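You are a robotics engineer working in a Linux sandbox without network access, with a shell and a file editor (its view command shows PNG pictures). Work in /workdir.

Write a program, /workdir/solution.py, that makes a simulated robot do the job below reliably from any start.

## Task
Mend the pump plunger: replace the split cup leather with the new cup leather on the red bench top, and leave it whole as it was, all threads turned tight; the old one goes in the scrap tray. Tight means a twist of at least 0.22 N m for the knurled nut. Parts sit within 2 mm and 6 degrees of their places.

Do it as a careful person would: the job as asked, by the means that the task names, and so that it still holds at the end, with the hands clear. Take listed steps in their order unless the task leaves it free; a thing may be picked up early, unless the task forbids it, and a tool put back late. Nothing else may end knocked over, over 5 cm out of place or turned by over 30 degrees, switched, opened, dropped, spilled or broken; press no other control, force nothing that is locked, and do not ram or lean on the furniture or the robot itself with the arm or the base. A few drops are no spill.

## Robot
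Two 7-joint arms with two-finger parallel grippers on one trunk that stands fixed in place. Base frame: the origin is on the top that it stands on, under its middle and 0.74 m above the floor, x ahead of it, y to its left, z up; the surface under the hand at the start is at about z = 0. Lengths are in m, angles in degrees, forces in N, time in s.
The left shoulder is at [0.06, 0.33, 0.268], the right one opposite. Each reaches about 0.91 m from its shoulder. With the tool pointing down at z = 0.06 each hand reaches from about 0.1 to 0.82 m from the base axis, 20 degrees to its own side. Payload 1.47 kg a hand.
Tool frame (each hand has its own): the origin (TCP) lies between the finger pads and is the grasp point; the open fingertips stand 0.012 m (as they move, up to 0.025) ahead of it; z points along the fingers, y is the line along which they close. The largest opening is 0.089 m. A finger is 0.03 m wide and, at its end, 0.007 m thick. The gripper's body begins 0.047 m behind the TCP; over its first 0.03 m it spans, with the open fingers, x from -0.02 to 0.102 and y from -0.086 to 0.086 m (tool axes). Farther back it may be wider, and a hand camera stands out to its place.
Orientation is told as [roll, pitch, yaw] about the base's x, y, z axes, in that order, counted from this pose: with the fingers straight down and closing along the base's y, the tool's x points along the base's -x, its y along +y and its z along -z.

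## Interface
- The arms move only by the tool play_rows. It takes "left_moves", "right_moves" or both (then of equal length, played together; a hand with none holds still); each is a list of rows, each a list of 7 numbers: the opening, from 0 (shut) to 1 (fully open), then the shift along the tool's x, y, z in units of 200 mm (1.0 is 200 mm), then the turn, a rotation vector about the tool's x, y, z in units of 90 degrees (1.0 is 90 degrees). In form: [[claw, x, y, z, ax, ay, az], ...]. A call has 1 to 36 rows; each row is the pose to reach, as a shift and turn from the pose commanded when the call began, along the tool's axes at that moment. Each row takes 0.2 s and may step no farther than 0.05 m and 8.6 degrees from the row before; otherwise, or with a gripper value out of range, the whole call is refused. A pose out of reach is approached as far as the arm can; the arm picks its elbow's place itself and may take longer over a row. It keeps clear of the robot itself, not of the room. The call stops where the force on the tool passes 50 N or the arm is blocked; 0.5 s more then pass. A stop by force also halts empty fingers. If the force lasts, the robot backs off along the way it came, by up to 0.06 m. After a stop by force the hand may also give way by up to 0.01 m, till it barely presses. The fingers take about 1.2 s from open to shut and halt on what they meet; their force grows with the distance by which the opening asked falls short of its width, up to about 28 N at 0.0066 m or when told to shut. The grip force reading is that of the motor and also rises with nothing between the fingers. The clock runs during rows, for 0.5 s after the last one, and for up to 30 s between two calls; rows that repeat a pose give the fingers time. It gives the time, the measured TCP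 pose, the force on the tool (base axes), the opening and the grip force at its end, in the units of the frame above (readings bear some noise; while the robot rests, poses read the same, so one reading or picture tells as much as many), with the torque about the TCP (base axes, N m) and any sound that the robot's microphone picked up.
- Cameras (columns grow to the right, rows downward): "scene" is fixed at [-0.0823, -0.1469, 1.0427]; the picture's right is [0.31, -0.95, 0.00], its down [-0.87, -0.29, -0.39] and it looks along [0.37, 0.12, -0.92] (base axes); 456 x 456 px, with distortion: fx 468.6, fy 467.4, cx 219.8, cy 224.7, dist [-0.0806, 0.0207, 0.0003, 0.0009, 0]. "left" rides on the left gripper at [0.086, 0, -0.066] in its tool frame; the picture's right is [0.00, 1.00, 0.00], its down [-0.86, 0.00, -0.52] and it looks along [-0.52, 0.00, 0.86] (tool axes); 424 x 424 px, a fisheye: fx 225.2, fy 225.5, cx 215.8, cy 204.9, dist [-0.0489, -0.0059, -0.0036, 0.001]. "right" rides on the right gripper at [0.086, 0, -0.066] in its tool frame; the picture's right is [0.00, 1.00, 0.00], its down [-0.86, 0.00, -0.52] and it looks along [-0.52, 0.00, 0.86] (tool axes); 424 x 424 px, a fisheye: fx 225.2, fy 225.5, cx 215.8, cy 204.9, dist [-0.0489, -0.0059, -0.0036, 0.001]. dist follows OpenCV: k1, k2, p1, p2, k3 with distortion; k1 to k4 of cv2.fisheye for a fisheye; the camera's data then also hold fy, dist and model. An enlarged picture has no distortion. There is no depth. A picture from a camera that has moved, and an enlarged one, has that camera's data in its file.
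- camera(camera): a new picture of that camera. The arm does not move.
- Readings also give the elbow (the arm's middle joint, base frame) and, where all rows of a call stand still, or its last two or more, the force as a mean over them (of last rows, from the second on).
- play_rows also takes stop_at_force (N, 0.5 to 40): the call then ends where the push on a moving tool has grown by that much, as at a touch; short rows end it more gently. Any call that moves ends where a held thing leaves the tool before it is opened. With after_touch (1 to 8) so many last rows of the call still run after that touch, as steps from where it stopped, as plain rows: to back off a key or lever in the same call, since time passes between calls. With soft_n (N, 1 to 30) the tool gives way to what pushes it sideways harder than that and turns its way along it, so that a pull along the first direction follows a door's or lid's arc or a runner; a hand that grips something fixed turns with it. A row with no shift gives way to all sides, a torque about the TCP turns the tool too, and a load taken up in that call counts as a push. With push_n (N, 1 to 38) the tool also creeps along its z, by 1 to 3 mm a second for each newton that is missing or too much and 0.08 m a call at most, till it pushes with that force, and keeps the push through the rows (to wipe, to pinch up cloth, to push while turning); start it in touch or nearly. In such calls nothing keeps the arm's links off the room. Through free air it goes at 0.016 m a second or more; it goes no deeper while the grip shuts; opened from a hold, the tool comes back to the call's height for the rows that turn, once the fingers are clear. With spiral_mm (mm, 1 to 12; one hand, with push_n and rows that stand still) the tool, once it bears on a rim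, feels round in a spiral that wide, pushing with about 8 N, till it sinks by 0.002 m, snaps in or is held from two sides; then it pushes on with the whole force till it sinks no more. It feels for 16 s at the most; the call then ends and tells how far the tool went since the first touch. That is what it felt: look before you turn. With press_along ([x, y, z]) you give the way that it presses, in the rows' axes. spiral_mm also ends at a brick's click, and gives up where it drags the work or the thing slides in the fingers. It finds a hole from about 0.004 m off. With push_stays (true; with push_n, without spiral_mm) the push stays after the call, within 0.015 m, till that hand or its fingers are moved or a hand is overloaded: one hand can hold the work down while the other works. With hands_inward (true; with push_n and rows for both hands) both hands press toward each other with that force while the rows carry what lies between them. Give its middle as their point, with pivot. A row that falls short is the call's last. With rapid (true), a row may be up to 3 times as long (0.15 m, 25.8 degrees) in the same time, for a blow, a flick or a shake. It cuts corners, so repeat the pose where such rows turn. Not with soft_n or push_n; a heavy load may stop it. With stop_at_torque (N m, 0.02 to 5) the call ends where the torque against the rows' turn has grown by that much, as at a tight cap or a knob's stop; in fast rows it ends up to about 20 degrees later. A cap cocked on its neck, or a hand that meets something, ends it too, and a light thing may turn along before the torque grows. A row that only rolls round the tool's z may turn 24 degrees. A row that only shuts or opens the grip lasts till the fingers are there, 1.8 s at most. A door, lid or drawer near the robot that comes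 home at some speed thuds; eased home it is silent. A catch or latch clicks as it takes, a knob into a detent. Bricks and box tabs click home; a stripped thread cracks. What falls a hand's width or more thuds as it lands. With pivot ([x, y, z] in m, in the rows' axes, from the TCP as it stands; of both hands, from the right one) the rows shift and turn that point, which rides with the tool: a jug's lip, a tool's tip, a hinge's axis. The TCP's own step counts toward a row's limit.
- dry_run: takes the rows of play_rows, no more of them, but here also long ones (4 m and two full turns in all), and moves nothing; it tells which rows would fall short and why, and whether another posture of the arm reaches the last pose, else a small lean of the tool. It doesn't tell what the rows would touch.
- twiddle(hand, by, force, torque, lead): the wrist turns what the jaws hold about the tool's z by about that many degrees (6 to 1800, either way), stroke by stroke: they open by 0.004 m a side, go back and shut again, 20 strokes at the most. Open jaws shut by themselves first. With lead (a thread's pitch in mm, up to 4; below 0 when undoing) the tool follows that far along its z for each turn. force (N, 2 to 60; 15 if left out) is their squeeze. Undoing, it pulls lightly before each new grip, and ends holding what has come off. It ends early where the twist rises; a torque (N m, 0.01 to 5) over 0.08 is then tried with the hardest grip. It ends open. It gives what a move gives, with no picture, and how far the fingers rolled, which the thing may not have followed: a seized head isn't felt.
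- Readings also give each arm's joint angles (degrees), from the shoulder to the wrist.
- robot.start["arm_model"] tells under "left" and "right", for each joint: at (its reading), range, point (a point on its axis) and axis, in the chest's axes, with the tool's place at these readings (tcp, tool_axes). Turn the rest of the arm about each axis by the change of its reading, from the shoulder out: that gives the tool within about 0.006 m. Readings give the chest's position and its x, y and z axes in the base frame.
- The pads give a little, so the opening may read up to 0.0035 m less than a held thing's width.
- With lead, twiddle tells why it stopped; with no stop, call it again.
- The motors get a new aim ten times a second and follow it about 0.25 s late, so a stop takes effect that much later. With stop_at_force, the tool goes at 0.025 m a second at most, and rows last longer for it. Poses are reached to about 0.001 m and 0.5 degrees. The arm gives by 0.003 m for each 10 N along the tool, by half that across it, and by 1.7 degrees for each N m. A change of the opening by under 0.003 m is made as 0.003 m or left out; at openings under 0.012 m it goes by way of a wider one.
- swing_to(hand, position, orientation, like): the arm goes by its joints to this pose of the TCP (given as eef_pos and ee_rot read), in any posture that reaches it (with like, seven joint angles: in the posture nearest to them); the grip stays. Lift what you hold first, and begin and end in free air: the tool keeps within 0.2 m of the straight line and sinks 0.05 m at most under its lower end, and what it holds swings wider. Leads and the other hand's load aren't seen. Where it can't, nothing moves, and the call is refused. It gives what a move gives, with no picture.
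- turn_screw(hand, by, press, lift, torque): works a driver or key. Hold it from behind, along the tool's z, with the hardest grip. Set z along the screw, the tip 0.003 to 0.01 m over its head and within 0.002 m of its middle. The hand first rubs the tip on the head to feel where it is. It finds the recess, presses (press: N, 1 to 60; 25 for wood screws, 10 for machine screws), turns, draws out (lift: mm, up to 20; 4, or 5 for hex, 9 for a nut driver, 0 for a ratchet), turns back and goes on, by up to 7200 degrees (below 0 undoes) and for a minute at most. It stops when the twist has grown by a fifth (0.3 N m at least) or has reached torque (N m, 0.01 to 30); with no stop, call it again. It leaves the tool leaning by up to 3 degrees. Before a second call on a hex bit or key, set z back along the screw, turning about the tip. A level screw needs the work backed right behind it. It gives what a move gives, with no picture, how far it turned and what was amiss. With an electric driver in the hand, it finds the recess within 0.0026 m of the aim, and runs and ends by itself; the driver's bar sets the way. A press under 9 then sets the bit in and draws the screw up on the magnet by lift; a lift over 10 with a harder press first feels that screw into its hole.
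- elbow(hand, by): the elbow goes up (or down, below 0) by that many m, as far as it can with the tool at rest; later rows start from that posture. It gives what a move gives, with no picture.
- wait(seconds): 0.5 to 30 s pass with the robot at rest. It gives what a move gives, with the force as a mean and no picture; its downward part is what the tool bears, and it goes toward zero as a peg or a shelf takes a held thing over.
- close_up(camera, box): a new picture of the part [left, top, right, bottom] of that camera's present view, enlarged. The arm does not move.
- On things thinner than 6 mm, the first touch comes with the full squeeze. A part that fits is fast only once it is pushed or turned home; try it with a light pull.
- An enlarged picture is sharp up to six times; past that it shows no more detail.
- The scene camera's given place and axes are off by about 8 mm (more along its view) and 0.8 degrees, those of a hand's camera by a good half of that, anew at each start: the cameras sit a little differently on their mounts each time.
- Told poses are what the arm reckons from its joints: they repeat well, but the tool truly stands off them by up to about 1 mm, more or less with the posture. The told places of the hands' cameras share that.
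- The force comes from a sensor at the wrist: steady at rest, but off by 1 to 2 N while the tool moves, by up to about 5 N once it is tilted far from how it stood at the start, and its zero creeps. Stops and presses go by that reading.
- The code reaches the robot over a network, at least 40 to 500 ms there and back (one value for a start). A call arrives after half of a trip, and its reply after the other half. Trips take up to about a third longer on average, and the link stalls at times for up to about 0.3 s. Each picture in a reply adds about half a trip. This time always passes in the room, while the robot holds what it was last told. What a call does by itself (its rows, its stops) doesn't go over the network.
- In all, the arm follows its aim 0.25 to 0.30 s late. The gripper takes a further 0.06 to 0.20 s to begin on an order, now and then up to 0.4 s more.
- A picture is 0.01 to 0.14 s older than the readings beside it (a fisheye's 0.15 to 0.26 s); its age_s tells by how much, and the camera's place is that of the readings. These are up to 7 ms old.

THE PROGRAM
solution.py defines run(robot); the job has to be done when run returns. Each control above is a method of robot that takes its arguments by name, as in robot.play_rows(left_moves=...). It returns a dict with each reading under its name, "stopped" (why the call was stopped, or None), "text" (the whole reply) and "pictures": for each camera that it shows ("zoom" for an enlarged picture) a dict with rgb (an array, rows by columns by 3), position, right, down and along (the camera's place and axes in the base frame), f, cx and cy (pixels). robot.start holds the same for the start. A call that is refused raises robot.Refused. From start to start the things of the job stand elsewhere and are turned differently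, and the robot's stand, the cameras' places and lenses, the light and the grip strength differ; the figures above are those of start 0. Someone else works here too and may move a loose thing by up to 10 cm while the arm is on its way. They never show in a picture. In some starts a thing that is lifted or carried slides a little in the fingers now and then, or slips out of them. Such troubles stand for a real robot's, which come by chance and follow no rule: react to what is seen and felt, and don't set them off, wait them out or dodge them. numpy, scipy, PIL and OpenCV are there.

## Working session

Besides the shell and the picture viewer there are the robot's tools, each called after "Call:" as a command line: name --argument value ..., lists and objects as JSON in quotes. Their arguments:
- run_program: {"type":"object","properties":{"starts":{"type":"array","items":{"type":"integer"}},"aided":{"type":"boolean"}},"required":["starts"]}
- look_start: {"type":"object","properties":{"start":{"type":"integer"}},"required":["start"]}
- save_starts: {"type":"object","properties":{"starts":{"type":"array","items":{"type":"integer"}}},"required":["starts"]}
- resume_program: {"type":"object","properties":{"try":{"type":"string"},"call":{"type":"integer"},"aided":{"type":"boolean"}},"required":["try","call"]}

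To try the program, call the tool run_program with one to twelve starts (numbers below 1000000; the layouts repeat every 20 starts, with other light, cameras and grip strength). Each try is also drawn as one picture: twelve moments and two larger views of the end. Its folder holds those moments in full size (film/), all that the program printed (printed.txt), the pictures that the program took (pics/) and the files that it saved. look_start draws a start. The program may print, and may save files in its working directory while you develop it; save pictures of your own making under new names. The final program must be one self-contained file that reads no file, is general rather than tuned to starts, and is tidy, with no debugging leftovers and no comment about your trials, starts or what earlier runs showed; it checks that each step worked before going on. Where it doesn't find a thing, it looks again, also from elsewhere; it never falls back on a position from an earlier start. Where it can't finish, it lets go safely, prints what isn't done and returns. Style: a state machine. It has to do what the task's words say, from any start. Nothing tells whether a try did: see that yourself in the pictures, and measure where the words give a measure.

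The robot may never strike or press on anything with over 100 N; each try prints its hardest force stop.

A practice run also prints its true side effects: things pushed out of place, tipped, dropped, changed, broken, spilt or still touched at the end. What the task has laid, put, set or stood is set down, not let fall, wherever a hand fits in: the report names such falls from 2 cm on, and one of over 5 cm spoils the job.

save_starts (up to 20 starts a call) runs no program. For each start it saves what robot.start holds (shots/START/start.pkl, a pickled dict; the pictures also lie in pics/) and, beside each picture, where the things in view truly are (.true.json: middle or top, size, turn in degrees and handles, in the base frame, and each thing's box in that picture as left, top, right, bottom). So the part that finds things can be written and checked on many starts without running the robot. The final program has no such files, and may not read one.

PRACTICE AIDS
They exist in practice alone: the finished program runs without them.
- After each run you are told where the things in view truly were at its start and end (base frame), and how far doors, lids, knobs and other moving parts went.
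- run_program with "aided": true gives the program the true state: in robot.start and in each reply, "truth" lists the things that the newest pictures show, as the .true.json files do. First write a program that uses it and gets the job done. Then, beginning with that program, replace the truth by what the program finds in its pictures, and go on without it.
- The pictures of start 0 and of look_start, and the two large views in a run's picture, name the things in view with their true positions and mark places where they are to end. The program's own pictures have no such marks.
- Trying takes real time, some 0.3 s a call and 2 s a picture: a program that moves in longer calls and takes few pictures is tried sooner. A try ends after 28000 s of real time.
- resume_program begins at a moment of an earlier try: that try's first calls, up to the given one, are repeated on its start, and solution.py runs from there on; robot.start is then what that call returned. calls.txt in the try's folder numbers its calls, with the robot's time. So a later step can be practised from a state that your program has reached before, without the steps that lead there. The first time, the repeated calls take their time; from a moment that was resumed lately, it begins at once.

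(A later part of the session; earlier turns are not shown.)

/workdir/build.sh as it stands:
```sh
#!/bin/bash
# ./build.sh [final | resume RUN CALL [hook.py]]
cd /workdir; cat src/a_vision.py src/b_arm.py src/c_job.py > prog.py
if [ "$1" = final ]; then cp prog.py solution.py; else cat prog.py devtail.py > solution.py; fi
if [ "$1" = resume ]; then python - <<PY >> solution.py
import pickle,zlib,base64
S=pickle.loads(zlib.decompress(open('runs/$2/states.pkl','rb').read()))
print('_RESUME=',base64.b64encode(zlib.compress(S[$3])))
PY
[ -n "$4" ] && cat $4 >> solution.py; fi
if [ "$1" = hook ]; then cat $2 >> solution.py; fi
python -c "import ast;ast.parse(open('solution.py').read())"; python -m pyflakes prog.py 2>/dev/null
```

```bash
cd /workdir; ./build.sh final; awk 'length>120' solution.py | wc -l; wc -l solution.py; cmp prog.py solution.py && echo same; cp solution.py /workdir/tmp/final_v3.py; sed -n 1,330p src/c_job.py
```

```text
0
1686 solution.py
same


# ---------------------------------------------------------------- the bench

# The plunger from the bottom up: each part and the height of its foot.
STACK = ((LEATHER, 0.056), (SPACER, 0.072), (LEATHER, 0.086), (FOLLOWER, 0.102), (WASHER, 0.117), (NUT, 0.121))
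SLIDE = 0.01                        # any part may slide so far in the fingers
WIDE, NARROW = 16 * MM, 11 * MM     # the fingers open by so much more than a part's width


@dataclass(eq=False)
class Part:
    kind: Kind
    seat: float             # the height of its foot on the rod
    lie: Lie = None         # how it lies off the rod, or where it was last seen
    by_faces: bool = False  # it is gripped by its faces, to get it away from what it has rolled against
    spots: tuple = ()       # where it has been parked

    @property
    def width(self):
        return self.kind.height if self.by_faces else 2 * self.kind.radius

    @property
    def slack(self):
        """How far it can slide in the fingers and still be held."""
        return max(self.kind.height - 6 * MM, SLIDE)

    @property
    def flat_on_bench(self):
        return self.lie.tilt == 0 and self.lie.middle[2] == self.kind.height / 2

    @property
    def rod_grip(self):
        """The height of the TCP over its foot when it is gripped on the rod."""
        return fingertip(self.width) + (-1.5 if self.kind is WASHER else 2.5) * MM


class Bench:
    """What is known to stand on the bench, and where that leaves room for the hands."""

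    def __init__(self, rod, tray, leaflet, shoulders):
        self.rod, self.tray, self.leaflet, self.shoulders = rod, tray, leaflet, shoulders
        self.back = tray[1] - 90    # the bearing away from the front edge
        self.stack = [Part(kind, seat) for kind, seat in STACK]
        self.loose = []             # parts that lie at known places

    def sure_area(self):
        """A rectangle that is bench top throughout, since it only spans things that stand on the bench."""
        foot, yaw = self.leaflet
        ends = [foot + side * LEAFLET_WIDTH / 2 * direction(yaw + 90) for side in (-1, 1)]
        axes = np.array([direction(self.back), direction(self.back + 90)])
        things = np.array([self.rod, self.tray[0], *ends, *self.shoulders]) @ axes.T
        return Solid((things.min(0) + things.max(0)) / 2 @ axes, 1, 0, np.ptp(things, axis=0), self.back)

    def tray_block(self):
        middle, yaw = self.tray
        return Solid(middle, TRAY_HEIGHT + 0.02, 0, TRAY_SIZE, yaw)

    def surroundings(self):
        """The mast with its foot and bracket, the leaflet and the room behind that."""
        mast, (foot, yaw) = np.zeros(2), self.leaflet
        middle = foot + direction(yaw) * LEAFLET_DEPTH / 2
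        behind = self.rod + direction(self.back) * ((middle - self.rod) @ direction(self.back) + 0.62)
        return [Solid(mast, 1, 0.04), Solid(mast, 0.072, 0.053), Solid(mast, 0.105, 0.075, bottom=0.072),
                Solid(middle, LEAFLET_HEIGHT, 0.003, (LEAFLET_DEPTH, LEAFLET_WIDTH), yaw, LEAFLET_LEAN),
                Solid(behind, 2, 0, (1, 4), self.back)]

    def fixtures(self, arm):
        """What this arm's hand keeps away from: the surroundings and the bases of both arms."""
        bases = [Solid(place, 0.35, 0.11 if arm.reach_to(place) else 0.065) for place in self.shoulders]
        return self.surroundings() + bases

    def workpieces(self):
        """The plunger in its vise on its board, and the walls of the tray."""
        top = self.stack[-1].seat + self.stack[-1].kind.height if self.stack else 0.06
        middle, yaw = self.tray
        length, width = TRAY_SIZE
        walls = [Solid(middle + direction(yaw + turn) * across / 2, TRAY_HEIGHT, 0.002, (0, along), yaw + turn)
                 for turn, across, along in zip((0, 90, 180, 270), (length, width) * 2, (width, length) * 2)]
        return [Solid(self.rod, ROD_TOP, ROD_RADIUS), Solid(self.rod, top, LEATHER.radius),
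                Solid(self.rod, 0.05, 0, (0.08, 0.07), self.back), Solid(self.rod, 0.014, 0, (0.1, 0.15), self.back),
                *walls]

    def lying(self, but=None):
        return [Solid(part.lie.middle, part.lie.middle[2] + part.kind.half_height(part.lie.axis), part.kind.radius)
                for part in self.loose if part is not but]

    def solids(self, arm, but=None):
        return [*self.fixtures(arm), *self.workpieces(), *self.lying(but)]

    def in_tray(self, lie):
        return self.tray_block().gap(lie.middle) < -0.015

    def could_be(self, part, lie):
        """Whether the part could lie so: on something, outside the fixtures and not where its like is."""
        kind = part.kind
        lowest = lie.middle[2] - kind.half_height(lie.axis)
        alike = [other.lie.middle for other in self.loose if other is not part and other.kind.hue == kind.hue]
        alike += [other.kind.standing(self.rod, other.seat).middle for other in self.stack if other.kind is kind]
        return (-8 * MM < lowest < (ROD_TOP + 5 * MM if distance(lie.middle, self.rod) < 0.06 else 0.035)
                and clearance(self.surroundings(), lie.middle) > 0 and lie.middle[0] > -0.05
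                and all(distance(lie.middle, shoulder) > 0.085 for shoulder in self.shoulders)
                and all(np.linalg.norm(lie.middle - middle) > 0.025 for middle in alike))

    def in_sight(self, view, points):
        """For each point: whether it is over free bench, and not hidden behind the plunger."""
        free = clearance(self.surroundings() + self.lying(), points * (1, 1, 0)) > 5 * MM
        for height in (0.07, 0.1, 0.13):
            share = (height - points[..., 2:]) / (view.position[2] - points[..., 2:])
            sight = points + share * (view.position - points)
            free &= np.linalg.norm(sight[..., :2] - self.rod, axis=-1) > 0.03
        return free

    def free_spots(self, part, giver, taker):
        """Places for the part on the bench ahead, best first: near the rod, easy for both arms, with room for the
        taker's upright hand, apart from other things and not where it has been parked before."""
        solids, fixtures, hand = self.solids(taker), self.fixtures(taker), hand_shape(part.width + WIDE)

        def cost(spot):
            upright = [Pose(spot + 0.025 * UP, taker.yaw_at(spot, twist)) for twist in range(-120, 121, 15)]
            room = np.minimum(np.sort(room_at(upright, hand, solids))[-4:], 0.015).mean()
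            return (distance(spot, self.rod) + sum(arm.awkwardness(spot) for arm in {giver, taker})
                    + 40 * (0.015 - room) + 2 * max(0.12 - clearance(fixtures, spot), 0)
                    + sum(10 * max(0.09 - distance(spot, other.lie.middle), 0) for other in self.loose)
                    + sum(distance(spot, old) < 0.03 for old in part.spots))

        spots = Plan((0.36, self.rod[1]), (0.28, 0.4), 0.02).points(0).reshape(-1, 3)
        taken = [replace(solid, height=1, bottom=-1) for solid in (*self.solids(giver), self.tray_block())]
        return sorted(spots[(clearance(taken, spots) > 0.045) & (self.sure_area().gap(spots) < -0.02)], key=cost)

    def ranked(self, arm, options, opening, margin, but=None):
        """Of pairs of a pose and a cost, the poses in which the hand has room, best first."""
        options = [(pose, cost + (arm.twist_of(pose) / 90) ** 2) for pose, cost in options if arm.reaches(pose)]
        if not options:
            return []
        poses, costs = zip(*options)
        room = room_at(poses, hand_shape(opening), self.solids(arm, but))
        costs = costs + 0.03 / np.clip(room, 2 * MM, 0.03) + np.maximum(2 - room / MM, 0)
        return [poses[k] for k in np.argsort(costs) if room[k] > margin]

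    def grips(self, arm, part, opening, misses):
        """Poses for gripping a loose part, best first; those like the misses come late."""
        lie, kind = part.lie, part.kind
        floor = max(lie.middle[2] - kind.half_height(lie.axis) - 2 * MM, 0)
        depth = lie.middle[2] - floor - (0.3 if kind is WASHER else 2.5) * MM
        options = []
        for twist, lean in product(range(-160, 161, 10), (0, 15, -15, 28, -28, 40)):
            centred = Pose(lie.middle, arm.yaw_at(lie.middle, twist), lean)
            _, across, along = abs(lie.axis @ centred.axes)
            square = across > 0.985 if part.by_faces else across < 0.1
            cos, sin = direction(lean)
            for offset in np.array([0, 6, -6, 12, -12]) * MM:
                beyond = min((depth - offset * sin - FINGER_WIDTH / 2 * abs(sin)) / cos, 10.5 * MM)
                if square and beyond + along * kind.height / 2 > min(0.5 * kind.height, 9 * MM):
                    cost = (5 * (lean != 0) + abs(lean) / 10 + abs(offset) / (2 * MM)
                            + sum(10 * (abs(wrap(centred.yaw - miss.yaw)) < 25) for miss in misses))
                    options.append((centred.shifted((-offset, 0, beyond - fingertip(part.width))), cost))
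        return self.ranked(arm, options, opening, -5 * MM, but=part)

    def lays(self, arm, part, spot, opening, margin):
        """Poses for setting the held part down at the spot as level as may be, best first."""
        held = arm.in_hand
        slant = 0 if part.by_faces else (bearing((-held.axis[2], held.axis[0])) + 60) % 180 - 60
        level = float(np.clip(slant, -28, 55)) if abs(slant) > 4 else 0.0
        options = []
        for twist, lean in product(range(-120, 121, 10), (level, level - 15, level + 15)):
            pose = Pose(spot, arm.yaw_at(spot, twist), lean).shifted(-held.middle)
            pose = pose.raised(part.kind.half_height(pose.axes @ held.axis))
            tips = pose.shifted((-np.sign(lean) * FINGER_WIDTH / 2, 0, fingertip(part.width))).place[2]
            if -28 <= lean <= 55 and abs(slant - lean) < 45:
                options.append((pose.raised(max(spot[2] - tips, 0)), 10 * (lean != level)))
        return self.ranked(arm, options, opening, margin)

    def route(self, arm, part, goal):
        """Corners of the lowest clear way to the goal: up, across and down; None if there is none."""
        start, solids = arm.pose, self.solids(arm)
        shape = hand_shape(part.width if arm.holding else arm.opening)
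        if arm.holding:
            foot = arm.in_hand.middle + (0, 0, part.kind.half_height(arm.in_hand.axis) + part.slack)
            rim = [foot + part.kind.radius * np.r_[direction(angle), 0] for angle in range(0, 360, 30)]
            shape = np.vstack([shape, rim, foot])
        if room_at([goal], shape, solids)[0] < 2 * MM:
            return None
        lowest = max(start.place[2], goal.place[2])
        for height in sorted({max(lowest, level) for level in (0, 0.1, 0.13, 0.17, 0.18, 0.19, 0.21, 0.26, 0.33)}):
            over_rod = np.r_[self.rod, height]
            for via in ([], [Pose(over_rod, arm.yaw_at(self.rod, 0))], [replace(start, place=over_rod)]):
                corners = [start.at_height(height), *via, goal.at_height(height)]
                across = [pose for a, b in zip(corners, corners[1:]) for pose in a.path_to(b, 0.015, 10)]
                ends = min(room_at([corners[0], corners[-1]], shape, solids).min() - MM, 0.012)
                if room_at(across, shape, solids).min() > max(ends, 3 * MM) and all(map(arm.reaches, across)):
                    return [*corners, goal]
        return None


# ---------------------------------------------------------------- the job

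PITCH, THREAD_LENGTH = 2 * MM, 8 * MM
STROKE = 100                # the wrist turns the nut from so far on one side of its middle to the other
TIGHT = 0.36                # N m, well over the 0.22 asked for
LOWEST_OVER_ROD = 0.0855    # any lower, and the palm meets the rod
GOOD_MATCH, FAIR_MATCH, SURE_MATCH = 0.5, 0.65, 0.72


class State(Enum):
    SURVEY = auto()
    CALIBRATE = auto()
    DECIDE = auto()
    UNSCREW = auto()
    LIFT_OFF = auto()
    PARK = auto()
    SCRAP = auto()
    SEARCH = auto()
    FETCH = auto()
    TURN_OVER = auto()
    FIT = auto()
    START_THREAD = auto()
    TIGHTEN = auto()
    INSPECT = auto()
    RECOVER = auto()
    DONE = auto()


class Mender:
    """The state machine. Each state is the method of its name, and returns the next state."""

    def __init__(self, robot):
        self.robot = robot
        self.arms = [Arm(robot, "left"), Arm(robot, "right")]
        self.worker = None      # the arm that works at the rod
        self.scrapper = None    # the arm that is to put the split leather in the tray
        self.arm = None         # the arm that is out over the bench; the other one is folded away
        self.bench = None
        self.rod_yaw = None     # the middle of the wrist's strokes at the rod
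        self.goal = []          # the stack as it is to be
        self.new, self.split = Part(LEATHER, 0), None
        self.part = None        # the part that is being handled
        self.misses = []        # grips that have failed on it
        self.nut_rise = 0.0
        self.scrapped = self.tight = False
        self.visits = {}

    def run(self):
        state = State.SURVEY
        try:
            while state is not State.DONE:
                state = self.step(state)
            print("The plunger is mended.")
        except Stuck as reason:
            self.let_go()
            print(f"Stopped: {reason}. Not done: {', '.join(self.undone())}.")

    def step(self, state):
        """Runs one state. A slip, a move that is hindered or a fit that fails leads to a state that deals with it."""
        visit = (state, self.part)
        self.visits[visit] = self.visits.get(visit, 0) + 1
        if self.visits[visit] > {State.SURVEY: 3, State.DECIDE: 40}.get(state, 12):
            raise Stuck(f"the step {state.name} keeps failing")
        try:
            return getattr(self, state.name.lower())()
        except Dropped:
            print(f"The {self.part.kind.name} left the fingers.")
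            self.part.lie = self.part.kind.standing(self.arm.place())
            return State.RECOVER if self.part in self.bench.stack else State.SEARCH
        except (Blocked, self.robot.Refused, ValueError) as reason:
            print(f"{state.name} was hindered: {reason}")
            return State.RECOVER

    # ------------------------------------------------------------ states

    def survey(self):
        """Finds the plunger, the tray, the leaflet and the new leather, and chooses the working arm."""
        for arm in self.arms:
            arm.rise()
        for x, y in ((0.25, 0.17), (0.32, 0.14), (0.24, 0.28)):
            for arm in sorted(self.arms, key=lambda arm: arm.side * arm.pose.place[1]):
                arm.swing(lookout(arm, x, y))
            views = [arm.picture() for arm in self.arms]
            rod, tray = find_plunger(views), find_tray(views)
            leaflet = tray and find_leaflet(views, tray[1] - 90)
            if rod is not None and leaflet:
                break
        else:
            raise Stuck("the plunger, the tray or the leaflet is not to be seen")
        self.bench = Bench(rod, tray, leaflet, [arm.shoulder for arm in self.arms])
        for arm, view in zip(self.arms, views):
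            if self.spot_level(arm, view, self.new, GOOD_MATCH):
                break
        places = [rod, rod, tray[0], *(part.lie.middle for part in self.bench.loose)]
        self.worker = self.scrapper = min(self.arms, key=lambda arm: sum(map(arm.awkwardness, places)))
        self.arm = self.other(self.worker)
        self.fold(self.worker)
        return State.CALIBRATE

    def calibrate(self):
        """Learns where the rod is and how each camera sits, and which leather is the split one."""
        self.calibrate_camera()
        self.use(self.worker)
        if not self.calibrate_camera():
            return State.SURVEY
        self.tell_leathers_apart()
        return State.DECIDE

    def decide(self):
        """Chooses the next part and step, from what is on the rod and what is to be on it."""
        stack = self.bench.stack
        if stack != self.goal[:len(stack)]:
            self.part = stack[-1]
            return State.UNSCREW if self.part.kind is NUT else State.LIFT_OFF
        if not self.scrapped:
            self.part = self.split
        elif stack != self.goal:
            self.part = self.goal[len(stack)]
        else:
            self.part = stack[-1]
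            return State.INSPECT if self.tight else State.TIGHTEN
        return State.FETCH if self.part in self.bench.loose else State.SEARCH

    def unscrew(self):
        """Turns the nut off under a light pull, so that it stays in the fingers when the thread ends."""
        arm = self.use(self.worker)
        self.tight = False
        self.come_to_nut(-STROKE)
        for _ in range(14):
            self.grip_nut(-STROKE)
            rise = PITCH * 2 * STROKE / 360
            arm.go(arm.pose.raised(rise + 0.5 * MM))
            arm.roll(2 * STROKE)
            self.nut_rise = min(self.nut_rise + rise, THREAD_LENGTH)
            if self.nut_rise == THREAD_LENGTH and not self.thread_holds():
```

```bash
cd /workdir; sed -n 331,902p src/c_job.py | head -c 29500
```

```text
                self.bench.stack.pop()
                return self.draw_off()
            arm.open(self.part.width + WIDE)
        raise Stuck("the nut does not come off")

    def lift_off(self):
        """Takes the top part off the rod."""
        arm, part = self.use(self.worker), self.part
        grip = self.over_rod(max(part.seat + part.rod_grip, LOWEST_OVER_ROD))
        arm.open(part.width + WIDE)
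        self.travel(grip.at_height(0.17))
        if not (arm.go(grip, stop_at_force=8) and arm.shut_on(part.width)):
            return State.RECOVER
        self.bench.stack.pop()
        arm.in_hand = part.kind.standing(self.bench.rod, part.seat).seen_from(grip)
        return self.draw_off()

    def park(self):
        """Sets the held part down on a free piece of the bench."""
        arm, part, bench = self.arm, self.part, self.bench
        for spot in bench.free_spots(part, arm, self.scrapper if part is self.split else self.worker):
            stance = self.first_in_reach(bench.lays(arm, part, spot, part.width + WIDE, 6 * MM)[:4])
            if stance is None:
                continue
            part.spots += (spot,)
            if self.set_down(stance, WIDE):
                bench.loose.append(part)
                return State.DECIDE
            bench.loose.append(Part(SPACER, 0, SPACER.standing(spot)))  # stands for what may be in the way
            return State.PARK
        raise Stuck(f"there is no free place for the {part.kind.name}")

    def scrap(self):
        """Sets the split leather down in the tray, and looks whether it lies there."""
        arm, part, bench = self.arm, self.part, self.bench
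        floor = np.r_[bench.tray[0], TRAY_FLOOR]
        stance = self.first_in_reach(bench.lays(arm, part, floor, part.width + NARROW, 2 * MM)[:16])
        if stance is None:
            self.scrapper = self.other(arm)
            return State.PARK
        self.set_down(stance, NARROW)
        for twist in (arm.twist_of(stance), 0, 90, -90):
            tray = self.look_from(floor, twist, 0) and find_tray([arm.picture()], floor[:2], (0.22, 0.22))
            if tray:
                bench.tray = tray
                break
        else:
            raise Stuck("the tray is not to be seen")
        if arm.holding:
            return State.SCRAP
        lie, match = fit_level(self.close_up([part.lie.middle], part.kind.radius + 15 * MM), part.kind, part.lie, 14)
        self.scrapped = match > GOOD_MATCH and bench.in_tray(lie)
        return State.DECIDE

    def search(self):
        """Looks for a part that is not where it was thought to be, from one place after another."""
        part, bench = self.part, self.bench
        if part in bench.loose:
            bench.loose.remove(part)
        self.back_out()
        self.arm.open(FULL_OPENING)
        part.by_faces = False
        last_seen = bench.rod if part.lie is None else part.lie.middle[:2]
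        if distance(last_seen, bench.rod) < 0.04 and self.is_seated():
            bench.stack.append(part)
            self.nut_rise = THREAD_LENGTH
            return State.UNSCREW if part.kind is NUT else State.LIFT_OFF
        looks = [(last_seen, twist) for twist in np.roll((0, 100, -100), self.visits[State.SEARCH, part] - 1)]
        looks += [(last_seen + 0.17 * direction(angle), 0) for angle in range(30, 360, 60)]
        for arm in (self.arm, self.other(self.arm)):
            self.use(arm).open(FULL_OPENING)
            for site, twist in looks:
                if self.look_from(site, twist, 0.08):
                    view = arm.picture()
                    if self.spot_level(arm, view, part, SURE_MATCH) or self.spot_fallen(view, site):
                        return State.DECIDE if part.flat_on_bench and not bench.in_tray(part.lie) else State.FETCH
        raise Stuck(f"the {part.kind.name} is not to be found")

    def fetch(self):
        """Picks the part up from where it lies, after a last look at it."""
        part, stance = self.part, self.choose_grip()
        if stance is None:
            if part is not self.split or not self.bench.in_tray(part.lie):
                raise Stuck(f"no hand can get at the {part.kind.name}")
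            self.scrapped = True
            return State.DECIDE
        arm, thought = self.arm, part.lie
        self.travel(stance.hover, rest=2)
        if not self.look_again():
            self.misses.append(stance)
            return State.SEARCH
        shift = part.lie.middle - thought.middle
        if abs(part.lie.axis @ thought.axis) < 0.985 or np.linalg.norm(shift) > 8 * MM:
            return State.FETCH
        stance = replace(stance, place=stance.place + shift)
        self.misses.append(stance)
        arm.follow([stance.hover, *stance.hover.path_to(stance, 0.03, 8)], stop_at_force=6)
        if arm.pose.place[2] > stance.place[2] + 5 * MM or not arm.shut_on(part.width):
            return State.SEARCH
        self.bench.loose.remove(part)
        arm.in_hand = part.lie.seen_from(arm.pose)
        if not arm.go(arm.pose.hover if stance.lean else arm.pose.raised(0.02), rest=1, stop_at_force=15):
            return State.SEARCH
        self.misses = []
        if part.by_faces:
            return State.PARK
        if part is self.split:
            return State.SCRAP if arm is self.scrapper else State.PARK
        if arm.in_hand.axis[2] > 0.95:
            return State.TURN_OVER
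        return State.FIT if arm is self.worker and part.flat_on_bench and not stance.lean else State.PARK

    def turn_over(self):
        """Passes a part that is upside down to the other hand, which takes it from the far side."""
        part, giver, taker = self.part, self.arm, self.other(self.arm)
        meeting = np.array([0.28, -0.1 * direction(self.bench.back)[1], 0.3])
        give = Pose(meeting, 180, 45, giver.side * 90).shifted(-giver.in_hand.middle)
        take = Pose(meeting, 180, -45, taker.side * 90).shifted((0, 0, 8 * MM - fingertip(part.width)))
        self.travel(ready(giver))
        try:
            giver.swing(give)
            taker.open(part.width + WIDE)
            taker.swing(take.shifted((0, 0, -0.07)))
            if taker.go(take, stop_at_force=8) and taker.shut_on(part.width):
                taker.in_hand = giver.in_hand.carried_to(give).seen_from(take)
                self.arm = taker
        finally:
            idle = self.other(self.arm)
            idle.open(part.width + WIDE)
            if idle.pose.roll:
                idle.go(idle.pose.shifted((0, 0, -0.07)))
                self.fold(idle)
            self.arm.swing(ready(self.arm))
        return State.PARK

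    def fit(self):
        """Measures how the part is held, brings it over the rod and feels it down to its seat."""
        arm, part = self.arm, self.part
        nudge = np.zeros(3)
        for angle in (0, 180, 90, 270, 45, 225, 135, 315):
            square = self.measure_held()
            if not self.on_rod():
                if not square:
                    break
                self.travel(self.bore_at(ROD_TOP + part.kind.bore_foot + part.slack + 7 * MM))
            if part.kind is NUT:
                return State.START_THREAD
            if self.slide_down(nudge):
                arm.open(part.width + WIDE)
                arm.go(arm.pose.at_height(0.17))
                part.lie = part.kind.standing(self.bench.rod, part.seat)
                if not self.is_seated():
                    return State.SEARCH
                self.bench.stack.append(part)
                return State.DECIDE
            arm.go(arm.pose.raised(3 * MM), rest=2)
            arm.trim()
            nudge = np.r_[0.8 * MM * direction(self.rod_yaw + angle), 0]
        return self.draw_off()

    def start_thread(self):
        """Sets the nut on the end of the thread and turns it until the thread holds it."""
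        arm, nut = self.arm, self.part
        start = self.bore_at(nut.seat + THREAD_LENGTH)
        arm.follow(arm.pose.path_to(start.raised(4 * MM), 3 * MM, 8)
                   + start.raised(4 * MM).path_to(start.raised(-2.5 * MM), 0.6 * MM, 8), stop_at_force=3)
        if -2.4 * MM < arm.pose.place[2] - start.place[2] < 1.2 * MM:
            arm.go(arm.pose.raised(-0.5 * MM))
            self.nut_rise = THREAD_LENGTH
            if self.turn_nut(8, 0.2) and self.thread_holds():
                arm.open(nut.width + WIDE)
                self.bench.stack.append(nut)
                return State.TIGHTEN
        self.draw_off()
        arm.go(arm.pose.raised(SLIDE + 5 * MM), rest=2)
        return State.FIT if self.visits[State.START_THREAD, nut] % 3 else State.PARK

    def tighten(self):
        """Runs the nut down, and turns it on in small steps until the twist is reached."""
        arm = self.use(self.worker)
        self.come_to_nut(STROKE)
        for _ in range(16):
            self.grip_nut(STROKE)
            while self.stroke_left() > 5 and not self.tight:
                self.tight = not self.turn_nut(23 if self.nut_rise > PITCH else 5, 0.15) and self.wrench()
            arm.open(self.part.width + WIDE)
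            if self.tight:
                return State.INSPECT
        raise Stuck("the nut does not get tight")

    def inspect(self):
        """Checks by the height of the nut that all parts are home, and takes the hand away."""
        arm = self.use(self.worker)
        rise, match = self.measure_on_rod(0, 9)
        if match < GOOD_MATCH or rise > 1.5 * MM:
            self.tight = False
            self.nut_rise = float(np.clip(rise, 0, THREAD_LENGTH))
            return State.TIGHTEN
        self.travel(arm.pose.at_height(0.3))
        return State.DONE

    def recover(self):
        """Backs out after a move that did not end as it should."""
        if not self.goal:
            return State.SURVEY
        if self.arm.holding and self.part not in self.bench.stack:
            return self.draw_off()
        self.back_out()
        return State.SEARCH if self.part in self.bench.loose else State.DECIDE

    # ------------------------------------------------------------ looking

    def close_up(self, places, radius):
        view = self.arm.close_up(places, radius)
        view.rod = self.bench.rod
        return view

    def calibrate_camera(self):
        """Looks at the nut from all round. False if that does not give the camera's mount."""
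        arm, bench = self.arm, self.bench
        self.rod_yaw = self.roomy_yaw()
        arm.open(FULL_OPENING)
        sightings, error = [], np.inf
        for twist, ahead, aside, height in ((0, 0, 0, 0.215), (-90, 0, 0, 0.17), (0, 0, 0, 0.17), (90, 0, 0, 0.17),
                                            (0, 0, 0.04, 0.19), (0, 0, -0.04, 0.19), (0, -0.05, 0, 0.19)):
            vantage = self.over_rod(height, twist).shifted((ahead, aside, 0))
            if not self.can_get_to(vantage):
                continue
            self.travel(vantage, rest=2)
            view = arm.close_up([np.r_[bench.rod, NUT_TOP]], NUT.radius + 14 * MM)
            expected = NUT.standing(bench.rod, NUT_TOP - NUT.height)
            lie, match = fit_level(view, NUT, expected, 16, depth=6 if sightings else 27)
            if match > GOOD_MATCH:
                sightings.append((view, nearest_edges(view, NUT.edges(view, lie), lie.numbers, 2)))
                arm.mount, bench.rod, error = calibrate(sightings, bench.rod)
        if len(sightings) < 5 or error > 2:
            arm.mount = np.zeros(6)
            return False
        return True

    def tell_leathers_apart(self):
        """The split leather has lost the colour of the sound one. The new one is to take its place."""
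        rod, stack = self.bench.rod, self.bench.stack
        self.travel(self.over_rod(0.17).shifted((0.025, 0, 0)), rest=1)
        view = self.arm.picture()
        facing = bearing(view.position[:2] - rod)

        def redness(leather):
            wall = np.array([[np.r_[rod + LEATHER.radius * direction(facing + angle), leather.seat + height]
                              for angle in range(-40, 41, 10)] for height in (5 * MM, 8 * MM)])
            return np.median(view.hues(wall).sum(-1))

        self.split = min((part for part in stack if part.kind is LEATHER), key=redness)
        self.split.kind, self.new.seat = SPLIT, self.split.seat
        self.goal = [self.new if part is self.split else part for part in stack]

    def look_from(self, site, twist, back):
        """Takes the camera to where it looks down on the site from so far back. False if it cannot."""
        arm = self.arm
        yaw = arm.yaw_at(site, twist)
        for height, offset in product((OVER_PLUNGER, 0.3), dict.fromkeys((back, 0, -0.08))):
            outward = site[:2] - offset * direction(yaw) - arm.shoulder
            place = arm.shoulder + unit(outward) * np.clip(np.linalg.norm(outward), 0.19, 0.64)
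            vantage = Pose(np.r_[place, height], yaw)
            if self.can_get_to(vantage):
                self.travel(vantage, rest=2)
                return True
        return False

    def candidates(self, view, kind):
        return loose_candidates(view, kind, lambda points: self.bench.in_sight(view, points))

    def spot_level(self, arm, view, part, least_match):
        """Looks closely at what may be the part lying flat on the bench, and notes how it lies if it is."""
        kind = part.kind
        for place in self.candidates(view, kind):
            upright = kind.standing(place)
            close = arm.close_up([upright.middle], kind.radius + 15 * MM)
            lie, match = best_of(fit_level(close, kind, lie, 12) for lie in (upright, upright.turned_over()))
            if match > least_match and self.is_likely(close, part, lie, match):
                part.lie = kind.settled(lie)
                self.bench.loose.append(part)
                return True
        return False

    def spot_fallen(self, view, site):
        """Looks for the part lying in any way, and checks what it finds from another side."""
        arm, kind, bench = self.arm, self.part.kind, self.bench
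        looks = [(place, (0.008, 0.03), kind.radius + 0.02) for place in self.candidates(view, kind)]
        looks.append((site, (0.008, 0.03), 0.085))
        if distance(site, bench.rod) < 0.12:
            looks.append((bench.rod, np.arange(0.055, 0.15, 0.015), 0.045))
        guesses = []
        for place, heights, radius in looks:
            places = [np.r_[place, height] for height in heights]
            close = self.close_up(places, radius)
            fits = [fit_loose(close, kind, lie, 1) for lie in sweep(close, kind, places)]
            guesses += [fit for fit in fits if self.is_likely(close, self.part, *fit)]
        guesses, twist = unlike(guesses, 3), arm.twist_of(arm.pose)
        for other in (twist + 80, twist - 80):
            if guesses and abs(other) < 130 and self.look_from(guesses[0][0].middle, other, 0.04):
                lie, match = best_of(self.check_guess(*guess) for guess in guesses)
                if match > FAIR_MATCH:
                    self.part.lie = kind.settled(lie)
                    bench.loose.append(self.part)
                    return True
        return False

    def check_guess(self, lie, first_match):
        """Measures what was seen from elsewhere again. Gives its lie and the mean of both matches."""
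        view = self.close_up([lie.middle], self.part.kind.radius + 12 * MM)
        lie, match = fit_loose(view, self.part.kind, lie, 8)
        return lie, self.is_likely(view, self.part, lie, match) * (first_match + match) / 2

    def is_likely(self, view, part, lie, match):
        return match > GOOD_MATCH and self.bench.could_be(part, lie) and colour_match(view, part.kind, lie) > 0.5

    def look_again(self):
        """Measures the loose part from close by, and which way up it is. False if it is not there."""
        part, kind = self.part, self.part.kind
        view = self.close_up([part.lie.middle], kind.radius + 12 * MM)
        fit = fit_level if part.flat_on_bench else fit_loose
        lie, match = best_of(fit(view, kind, lie, 12) for lie in (part.lie, part.lie.turned_over()))
        if not self.is_likely(view, part, lie, match):
            return False
        part.lie = kind.settled(lie)
        return True

    def measure_on_rod(self, rise, depth):
        """Looks for the part so far over its seat, give or take the depth in mm: its rise and the match."""
        arm, part = self.use(self.worker), self.part
        over = self.over_rod(0.17 if arm.pose.place[2] < 0.19 else OVER_PLUNGER)
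        self.travel(replace(over, yaw=arm.pose.yaw) if distance(arm.pose.place, over.place) < 0.01 else over, rest=2)
        expected = part.kind.standing(self.bench.rod, part.seat + rise)
        view = self.close_up([expected.middle], part.kind.radius + 8 * MM)
        lie, match = fit_level(view, part.kind, expected, 3, depth)
        return lie.middle[2] - part.kind.height / 2 - part.seat, match

    def is_seated(self):
        """Whether the part lies on the stack; the nut, on the end of its thread."""
        expected = THREAD_LENGTH if self.part.kind is NUT else 0
        rise, match = self.measure_on_rod(expected, 3)
        return match > GOOD_MATCH and abs(rise - expected) < 2.5 * MM

    def measure_held(self):
        """Finds where the part sits in the fingers. False if it is not held squarely."""
        arm, kind = self.arm, self.part.kind
        tool = Pose(arm.place(), *arm.read("ee_rot")[::-1])
        expected = arm.in_hand.carried_to(tool)
        lie, match = fit_held(self.close_up([expected.middle], kind.radius + 8 * MM), kind, expected)
        if match > GOOD_MATCH:
            arm.in_hand = lie.seen_from(tool)
        return match > GOOD_MATCH and lie.tilt < 2.5

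    # ------------------------------------------------------------ at the rod

    def roomy_yaw(self):
        """A yaw, near the wrist's middle, from which it can make its strokes clear of the fixtures."""
        arm, rod = self.arm, self.bench.rod

        def room(twist):
            strokes = [Pose(np.r_[rod, 0.145], arm.yaw_at(rod, twist + turn))
                       for turn in range(-STROKE - 30, STROKE + 1, 10)]
            return min(room_at(strokes, hand_shape(0.06), self.bench.fixtures(arm)).min(), 0.025)

        return arm.yaw_at(rod, max((0, 20, -20, 40, -40, 60, -60), key=room))

    def over_rod(self, height, twist=0):
        return Pose(np.r_[self.bench.rod, height], self.rod_yaw + twist)

    def bore_at(self, height):
        """The pose at which the held part is in line with the rod, its bore beginning at this height."""
        held, kind = self.arm.in_hand, self.part.kind
        bore = held.middle + held.axis * (kind.bore_foot - kind.height / 2)
        return self.over_rod(height, STROKE if kind is NUT else 0).shifted(-bore)

    def on_rod(self):
        """Whether the rod is in the bore of the held part."""
        entry = self.bore_at(ROD_TOP).place
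        return distance(self.arm.pose.place, entry) < 0.015 and self.arm.pose.place[2] < entry[2]

    def draw_off(self):
        """Lifts the held part until it is about to leave the rod."""
        arm = self.arm
        if self.on_rod() and not arm.go(arm.pose.at_height(self.bore_at(ROD_TOP).place[2]), stop_at_force=15):
            raise Blocked(f"the {self.part.kind.name} binds on the rod")
        return State.SCRAP if self.part is self.split and arm is self.scrapper else State.PARK

    def slide_down(self, nudge):
        """Lowers the held part, slowly where it may touch. True if it got to its seat."""
        arm, part = self.arm, self.part
        entry = self.bore_at(ROD_TOP)
        top, seat = entry.place[2], self.bore_at(part.seat + part.kind.bore_foot).place[2]
        path = [replace(entry, place=entry.place + nudge).at_height(arm.pose.place[2])]
        for height, step in ((top + 2 * MM, 3), (top - 4 * MM, 1), (seat + 2 * MM, 2), (seat - 2 * MM, 1)):
            height = max(height, LOWEST_OVER_ROD)
            if height < path[-1].place[2]:
                path += path[-1].path_to(path[-1].at_height(height), step * MM, 8)
        arm.follow(path, stop_at_force=4)
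        return arm.pose.place[2] < max(seat, LOWEST_OVER_ROD) + 3 * MM

    def nut_grip(self):
        return self.part.seat + self.nut_rise + self.part.rod_grip

    def come_to_nut(self, twist):
        arm = self.arm
        if distance(arm.pose.place, self.bench.rod) > 3 * MM or arm.pose.place[2] > self.nut_grip() + 5 * MM:
            arm.open(self.part.width + WIDE)
            self.travel(self.over_rod(0.18, twist))
            if not arm.go(self.over_rod(self.nut_grip(), twist), stop_at_force=8):
                raise Blocked("the fingers do not pass the nut")

    def grip_nut(self, twist):
        """Takes a new hold of the nut."""
        arm, nut = self.arm, self.part
        grip = self.over_rod(self.nut_grip(), twist)
        arm.go(replace(grip, yaw=arm.pose.yaw))
        if abs(grip.yaw - arm.pose.yaw) > 1:
            arm.roll(grip.yaw - arm.pose.yaw)
        arm.trim()
        if not arm.shut_on(nut.width):
            raise Blocked("the nut is not between the fingers")
        arm.in_hand = NUT.standing(self.bench.rod, nut.seat + self.nut_rise).seen_from(grip)

    def stroke_left(self):
        return self.arm.pose.yaw - self.rod_yaw + STROKE

    def turn_nut(self, pace, torque):
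        """Turns the held nut down its thread to the end of the stroke. False if the torque ended that."""
        arm, begin, angle = self.arm, self.arm.pose, -self.stroke_left()
        if pace > 8:
            arm.go(begin.raised(PITCH * angle / 720))
            free = arm.roll(angle, stop_at_torque=torque)
        else:
            nut, count = begin.shifted(arm.in_hand.middle), int(np.ceil(abs(angle) / pace))
            free = arm.follow([nut.raised(PITCH * turn / 360, turn).shifted(-arm.in_hand.middle)
                               for turn in np.linspace(0, angle, count + 1)[1:]], stop_at_torque=torque)
        self.nut_rise = max(self.nut_rise + PITCH * (arm.pose.yaw - begin.yaw) / 360, 0)
        return free

    def thread_holds(self):
        """Tries the held nut with a light pull."""
        return not self.arm.go(self.arm.pose.raised(6 * MM), step=MM, stop_at_force=6)

    def wrench(self):
        """Turns the seated nut on by small steps. True once it has stood the twist."""
        arm, twists, stood = self.arm, [0, 0], 0
        while self.stroke_left() > -30 and len(twists) < 40 and stood < TIGHT:
            arm.roll(-2, rest=3)
            twists.append(arm.read("moment")[2])
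            stood = max(stood, np.mean(twists[-3:]))
        return stood > 0.8 * TIGHT

    # ------------------------------------------------------------ on the bench

    def choose_grip(self):
        """Brings out an arm that can grip the part, and gives the pose; None if neither can."""
        part = self.part
        first = self.scrapper if part is self.split else self.worker
        ways = (True, False) if len(self.misses) % 2 else (False, True)
        for by_faces, arm in product(ways, (first, self.other(first))):
            part.by_faces = by_faces
            grips = self.bench.grips(arm, part, part.width + NARROW, self.misses)
            if grips:
                self.use(arm).open(part.width + NARROW)
                stance = self.first_in_reach(grips[:10] + grips[10::8][:20])
                if stance is not None:
                    return stance
        return None

    def set_down(self, stance, spare):
        """Lowers the held part until it touches, and lets go. False if it touches too early: then it has met
        something or slid far, and it is lifted and measured anew."""
        arm, part = self.arm, self.part
        self.travel(stance.hover)
        near = stance.raised(SLIDE)
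        path = arm.pose.path_to(near, 5 * MM, 8) + near.path_to(stance.raised(-5 * MM), 1.5 * MM, 8)
        arm.follow(path, stop_at_force=4)
        if arm.pose.place[2] > near.place[2] + MM:
            arm.go(stance.hover, rest=1)
            self.measure_held()
            return False
        arm.open(part.width + spare)
        part.lie = lie = arm.in_hand.carried_to(stance)
        if not part.by_faces:
            floor = TRAY_FLOOR if self.bench.in_tray(lie) else 0
            part.lie = Lie(part.kind.standing(lie.middle, floor).middle, np.sign(lie.axis[2]) * UP)
        arm.go(stance.hover)
        return True

    # ------------------------------------------------------------ getting about

    def can_get_to(self, goal, *onward):
        corners = self.bench.route(self.arm, self.part, goal)
        return corners is not None and self.arm.can_follow([*corners, *onward])

    def first_in_reach(self, stances):
        return next((stance for stance in stances if self.can_get_to(stance.hover, stance)), None)

    def travel(self, goal, rest=0):
        arm, corners = self.arm, self.bench.route(self.arm, self.part, goal)
        if corners is None:
            raise Blocked("there is no clear way")
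        path = [arm.pose]
        for corner in corners:
            if np.linalg.norm(corner.place - path[-1].place) > 0.1 * MM or not np.allclose(corner.axes, path[-1].axes):
                path += [*path[-1].path_to(corner, 0.03, 8), corner]
        arm.follow(path[1:] + [goal] * max(rest - 1, len(path) == 1))
        arm.keep_elbow_up()
        arm.trim()

    def back_out(self):
        """Lets go, and lifts the hand over the height of the plunger."""
        arm = self.arm
        if self.part is not None:
            arm.open(max(arm.opening, self.part.width + NARROW))
        if arm.pose.lean and arm.pose.place[2] < HOVER:
            arm.go(arm.pose.hover, stop_at_force=20)
        if arm.pose.place[2] < OVER_PLUNGER:
            arm.go(arm.pose.at_height(OVER_PLUNGER), stop_at_force=20)

    def other(self, arm):
        return next(other for other in self.arms if other is not arm)

    def fold(self, arm):
        """Puts an arm out of the other's way, and not toward the room behind the bench."""
        if not arm.pose.roll:
            arm.rise()
        outward, reach = (0, 0.2) if arm.side * self.bench.back > 20 else (40, 0.25)
        place = np.r_[arm.shoulder + reach * direction(arm.side * outward), 0.44]
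        arm.swing(Pose(place, arm.yaw_at(place, arm.side * 120)))

    def use(self, arm):
        if arm is not self.arm:
            self.fold(self.arm)
            self.arm = arm
            arm.swing(ready(arm, HIGH))
        return arm

    # ------------------------------------------------------------ giving up

    def let_go(self):
        """Sets down what the hand holds, where it can, and lifts the hand clear."""
        arm = self.arm
        try:
            if arm is not None:
                if arm.holding and self.part not in self.bench.stack:
                    arm.go(arm.pose.at_height(0.01), step=3 * MM, stop_at_force=4)
                self.back_out()
        except (Dropped, Blocked, self.robot.Refused):
            print("The hand could not be taken clear.")

    def undone(self):
        steps = (("the split leather is not in the tray", self.scrapped),
                 ("the plunger is not put together with the new leather", self.goal and self.bench.stack == self.goal),
                 ("the nut is not known to be tight", self.tight))
        return [text for text, done in steps if not done] or ["the last look at the plunger"]


def lookout(arm, x, y):
    """A pose from which the camera overlooks the bench."""
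    return Pose(np.array([x, arm.side * y, HIGH]), 0 if arm.side > 0 else 360)


def ready(arm, height=0.3):
    """An easy pose, well over the bench."""
    place = np.array([0.25, arm.side * 0.14, height])
    return Pose(place, arm.yaw_at(place, 0))


def run(robot):
    Mender(robot).run()
```

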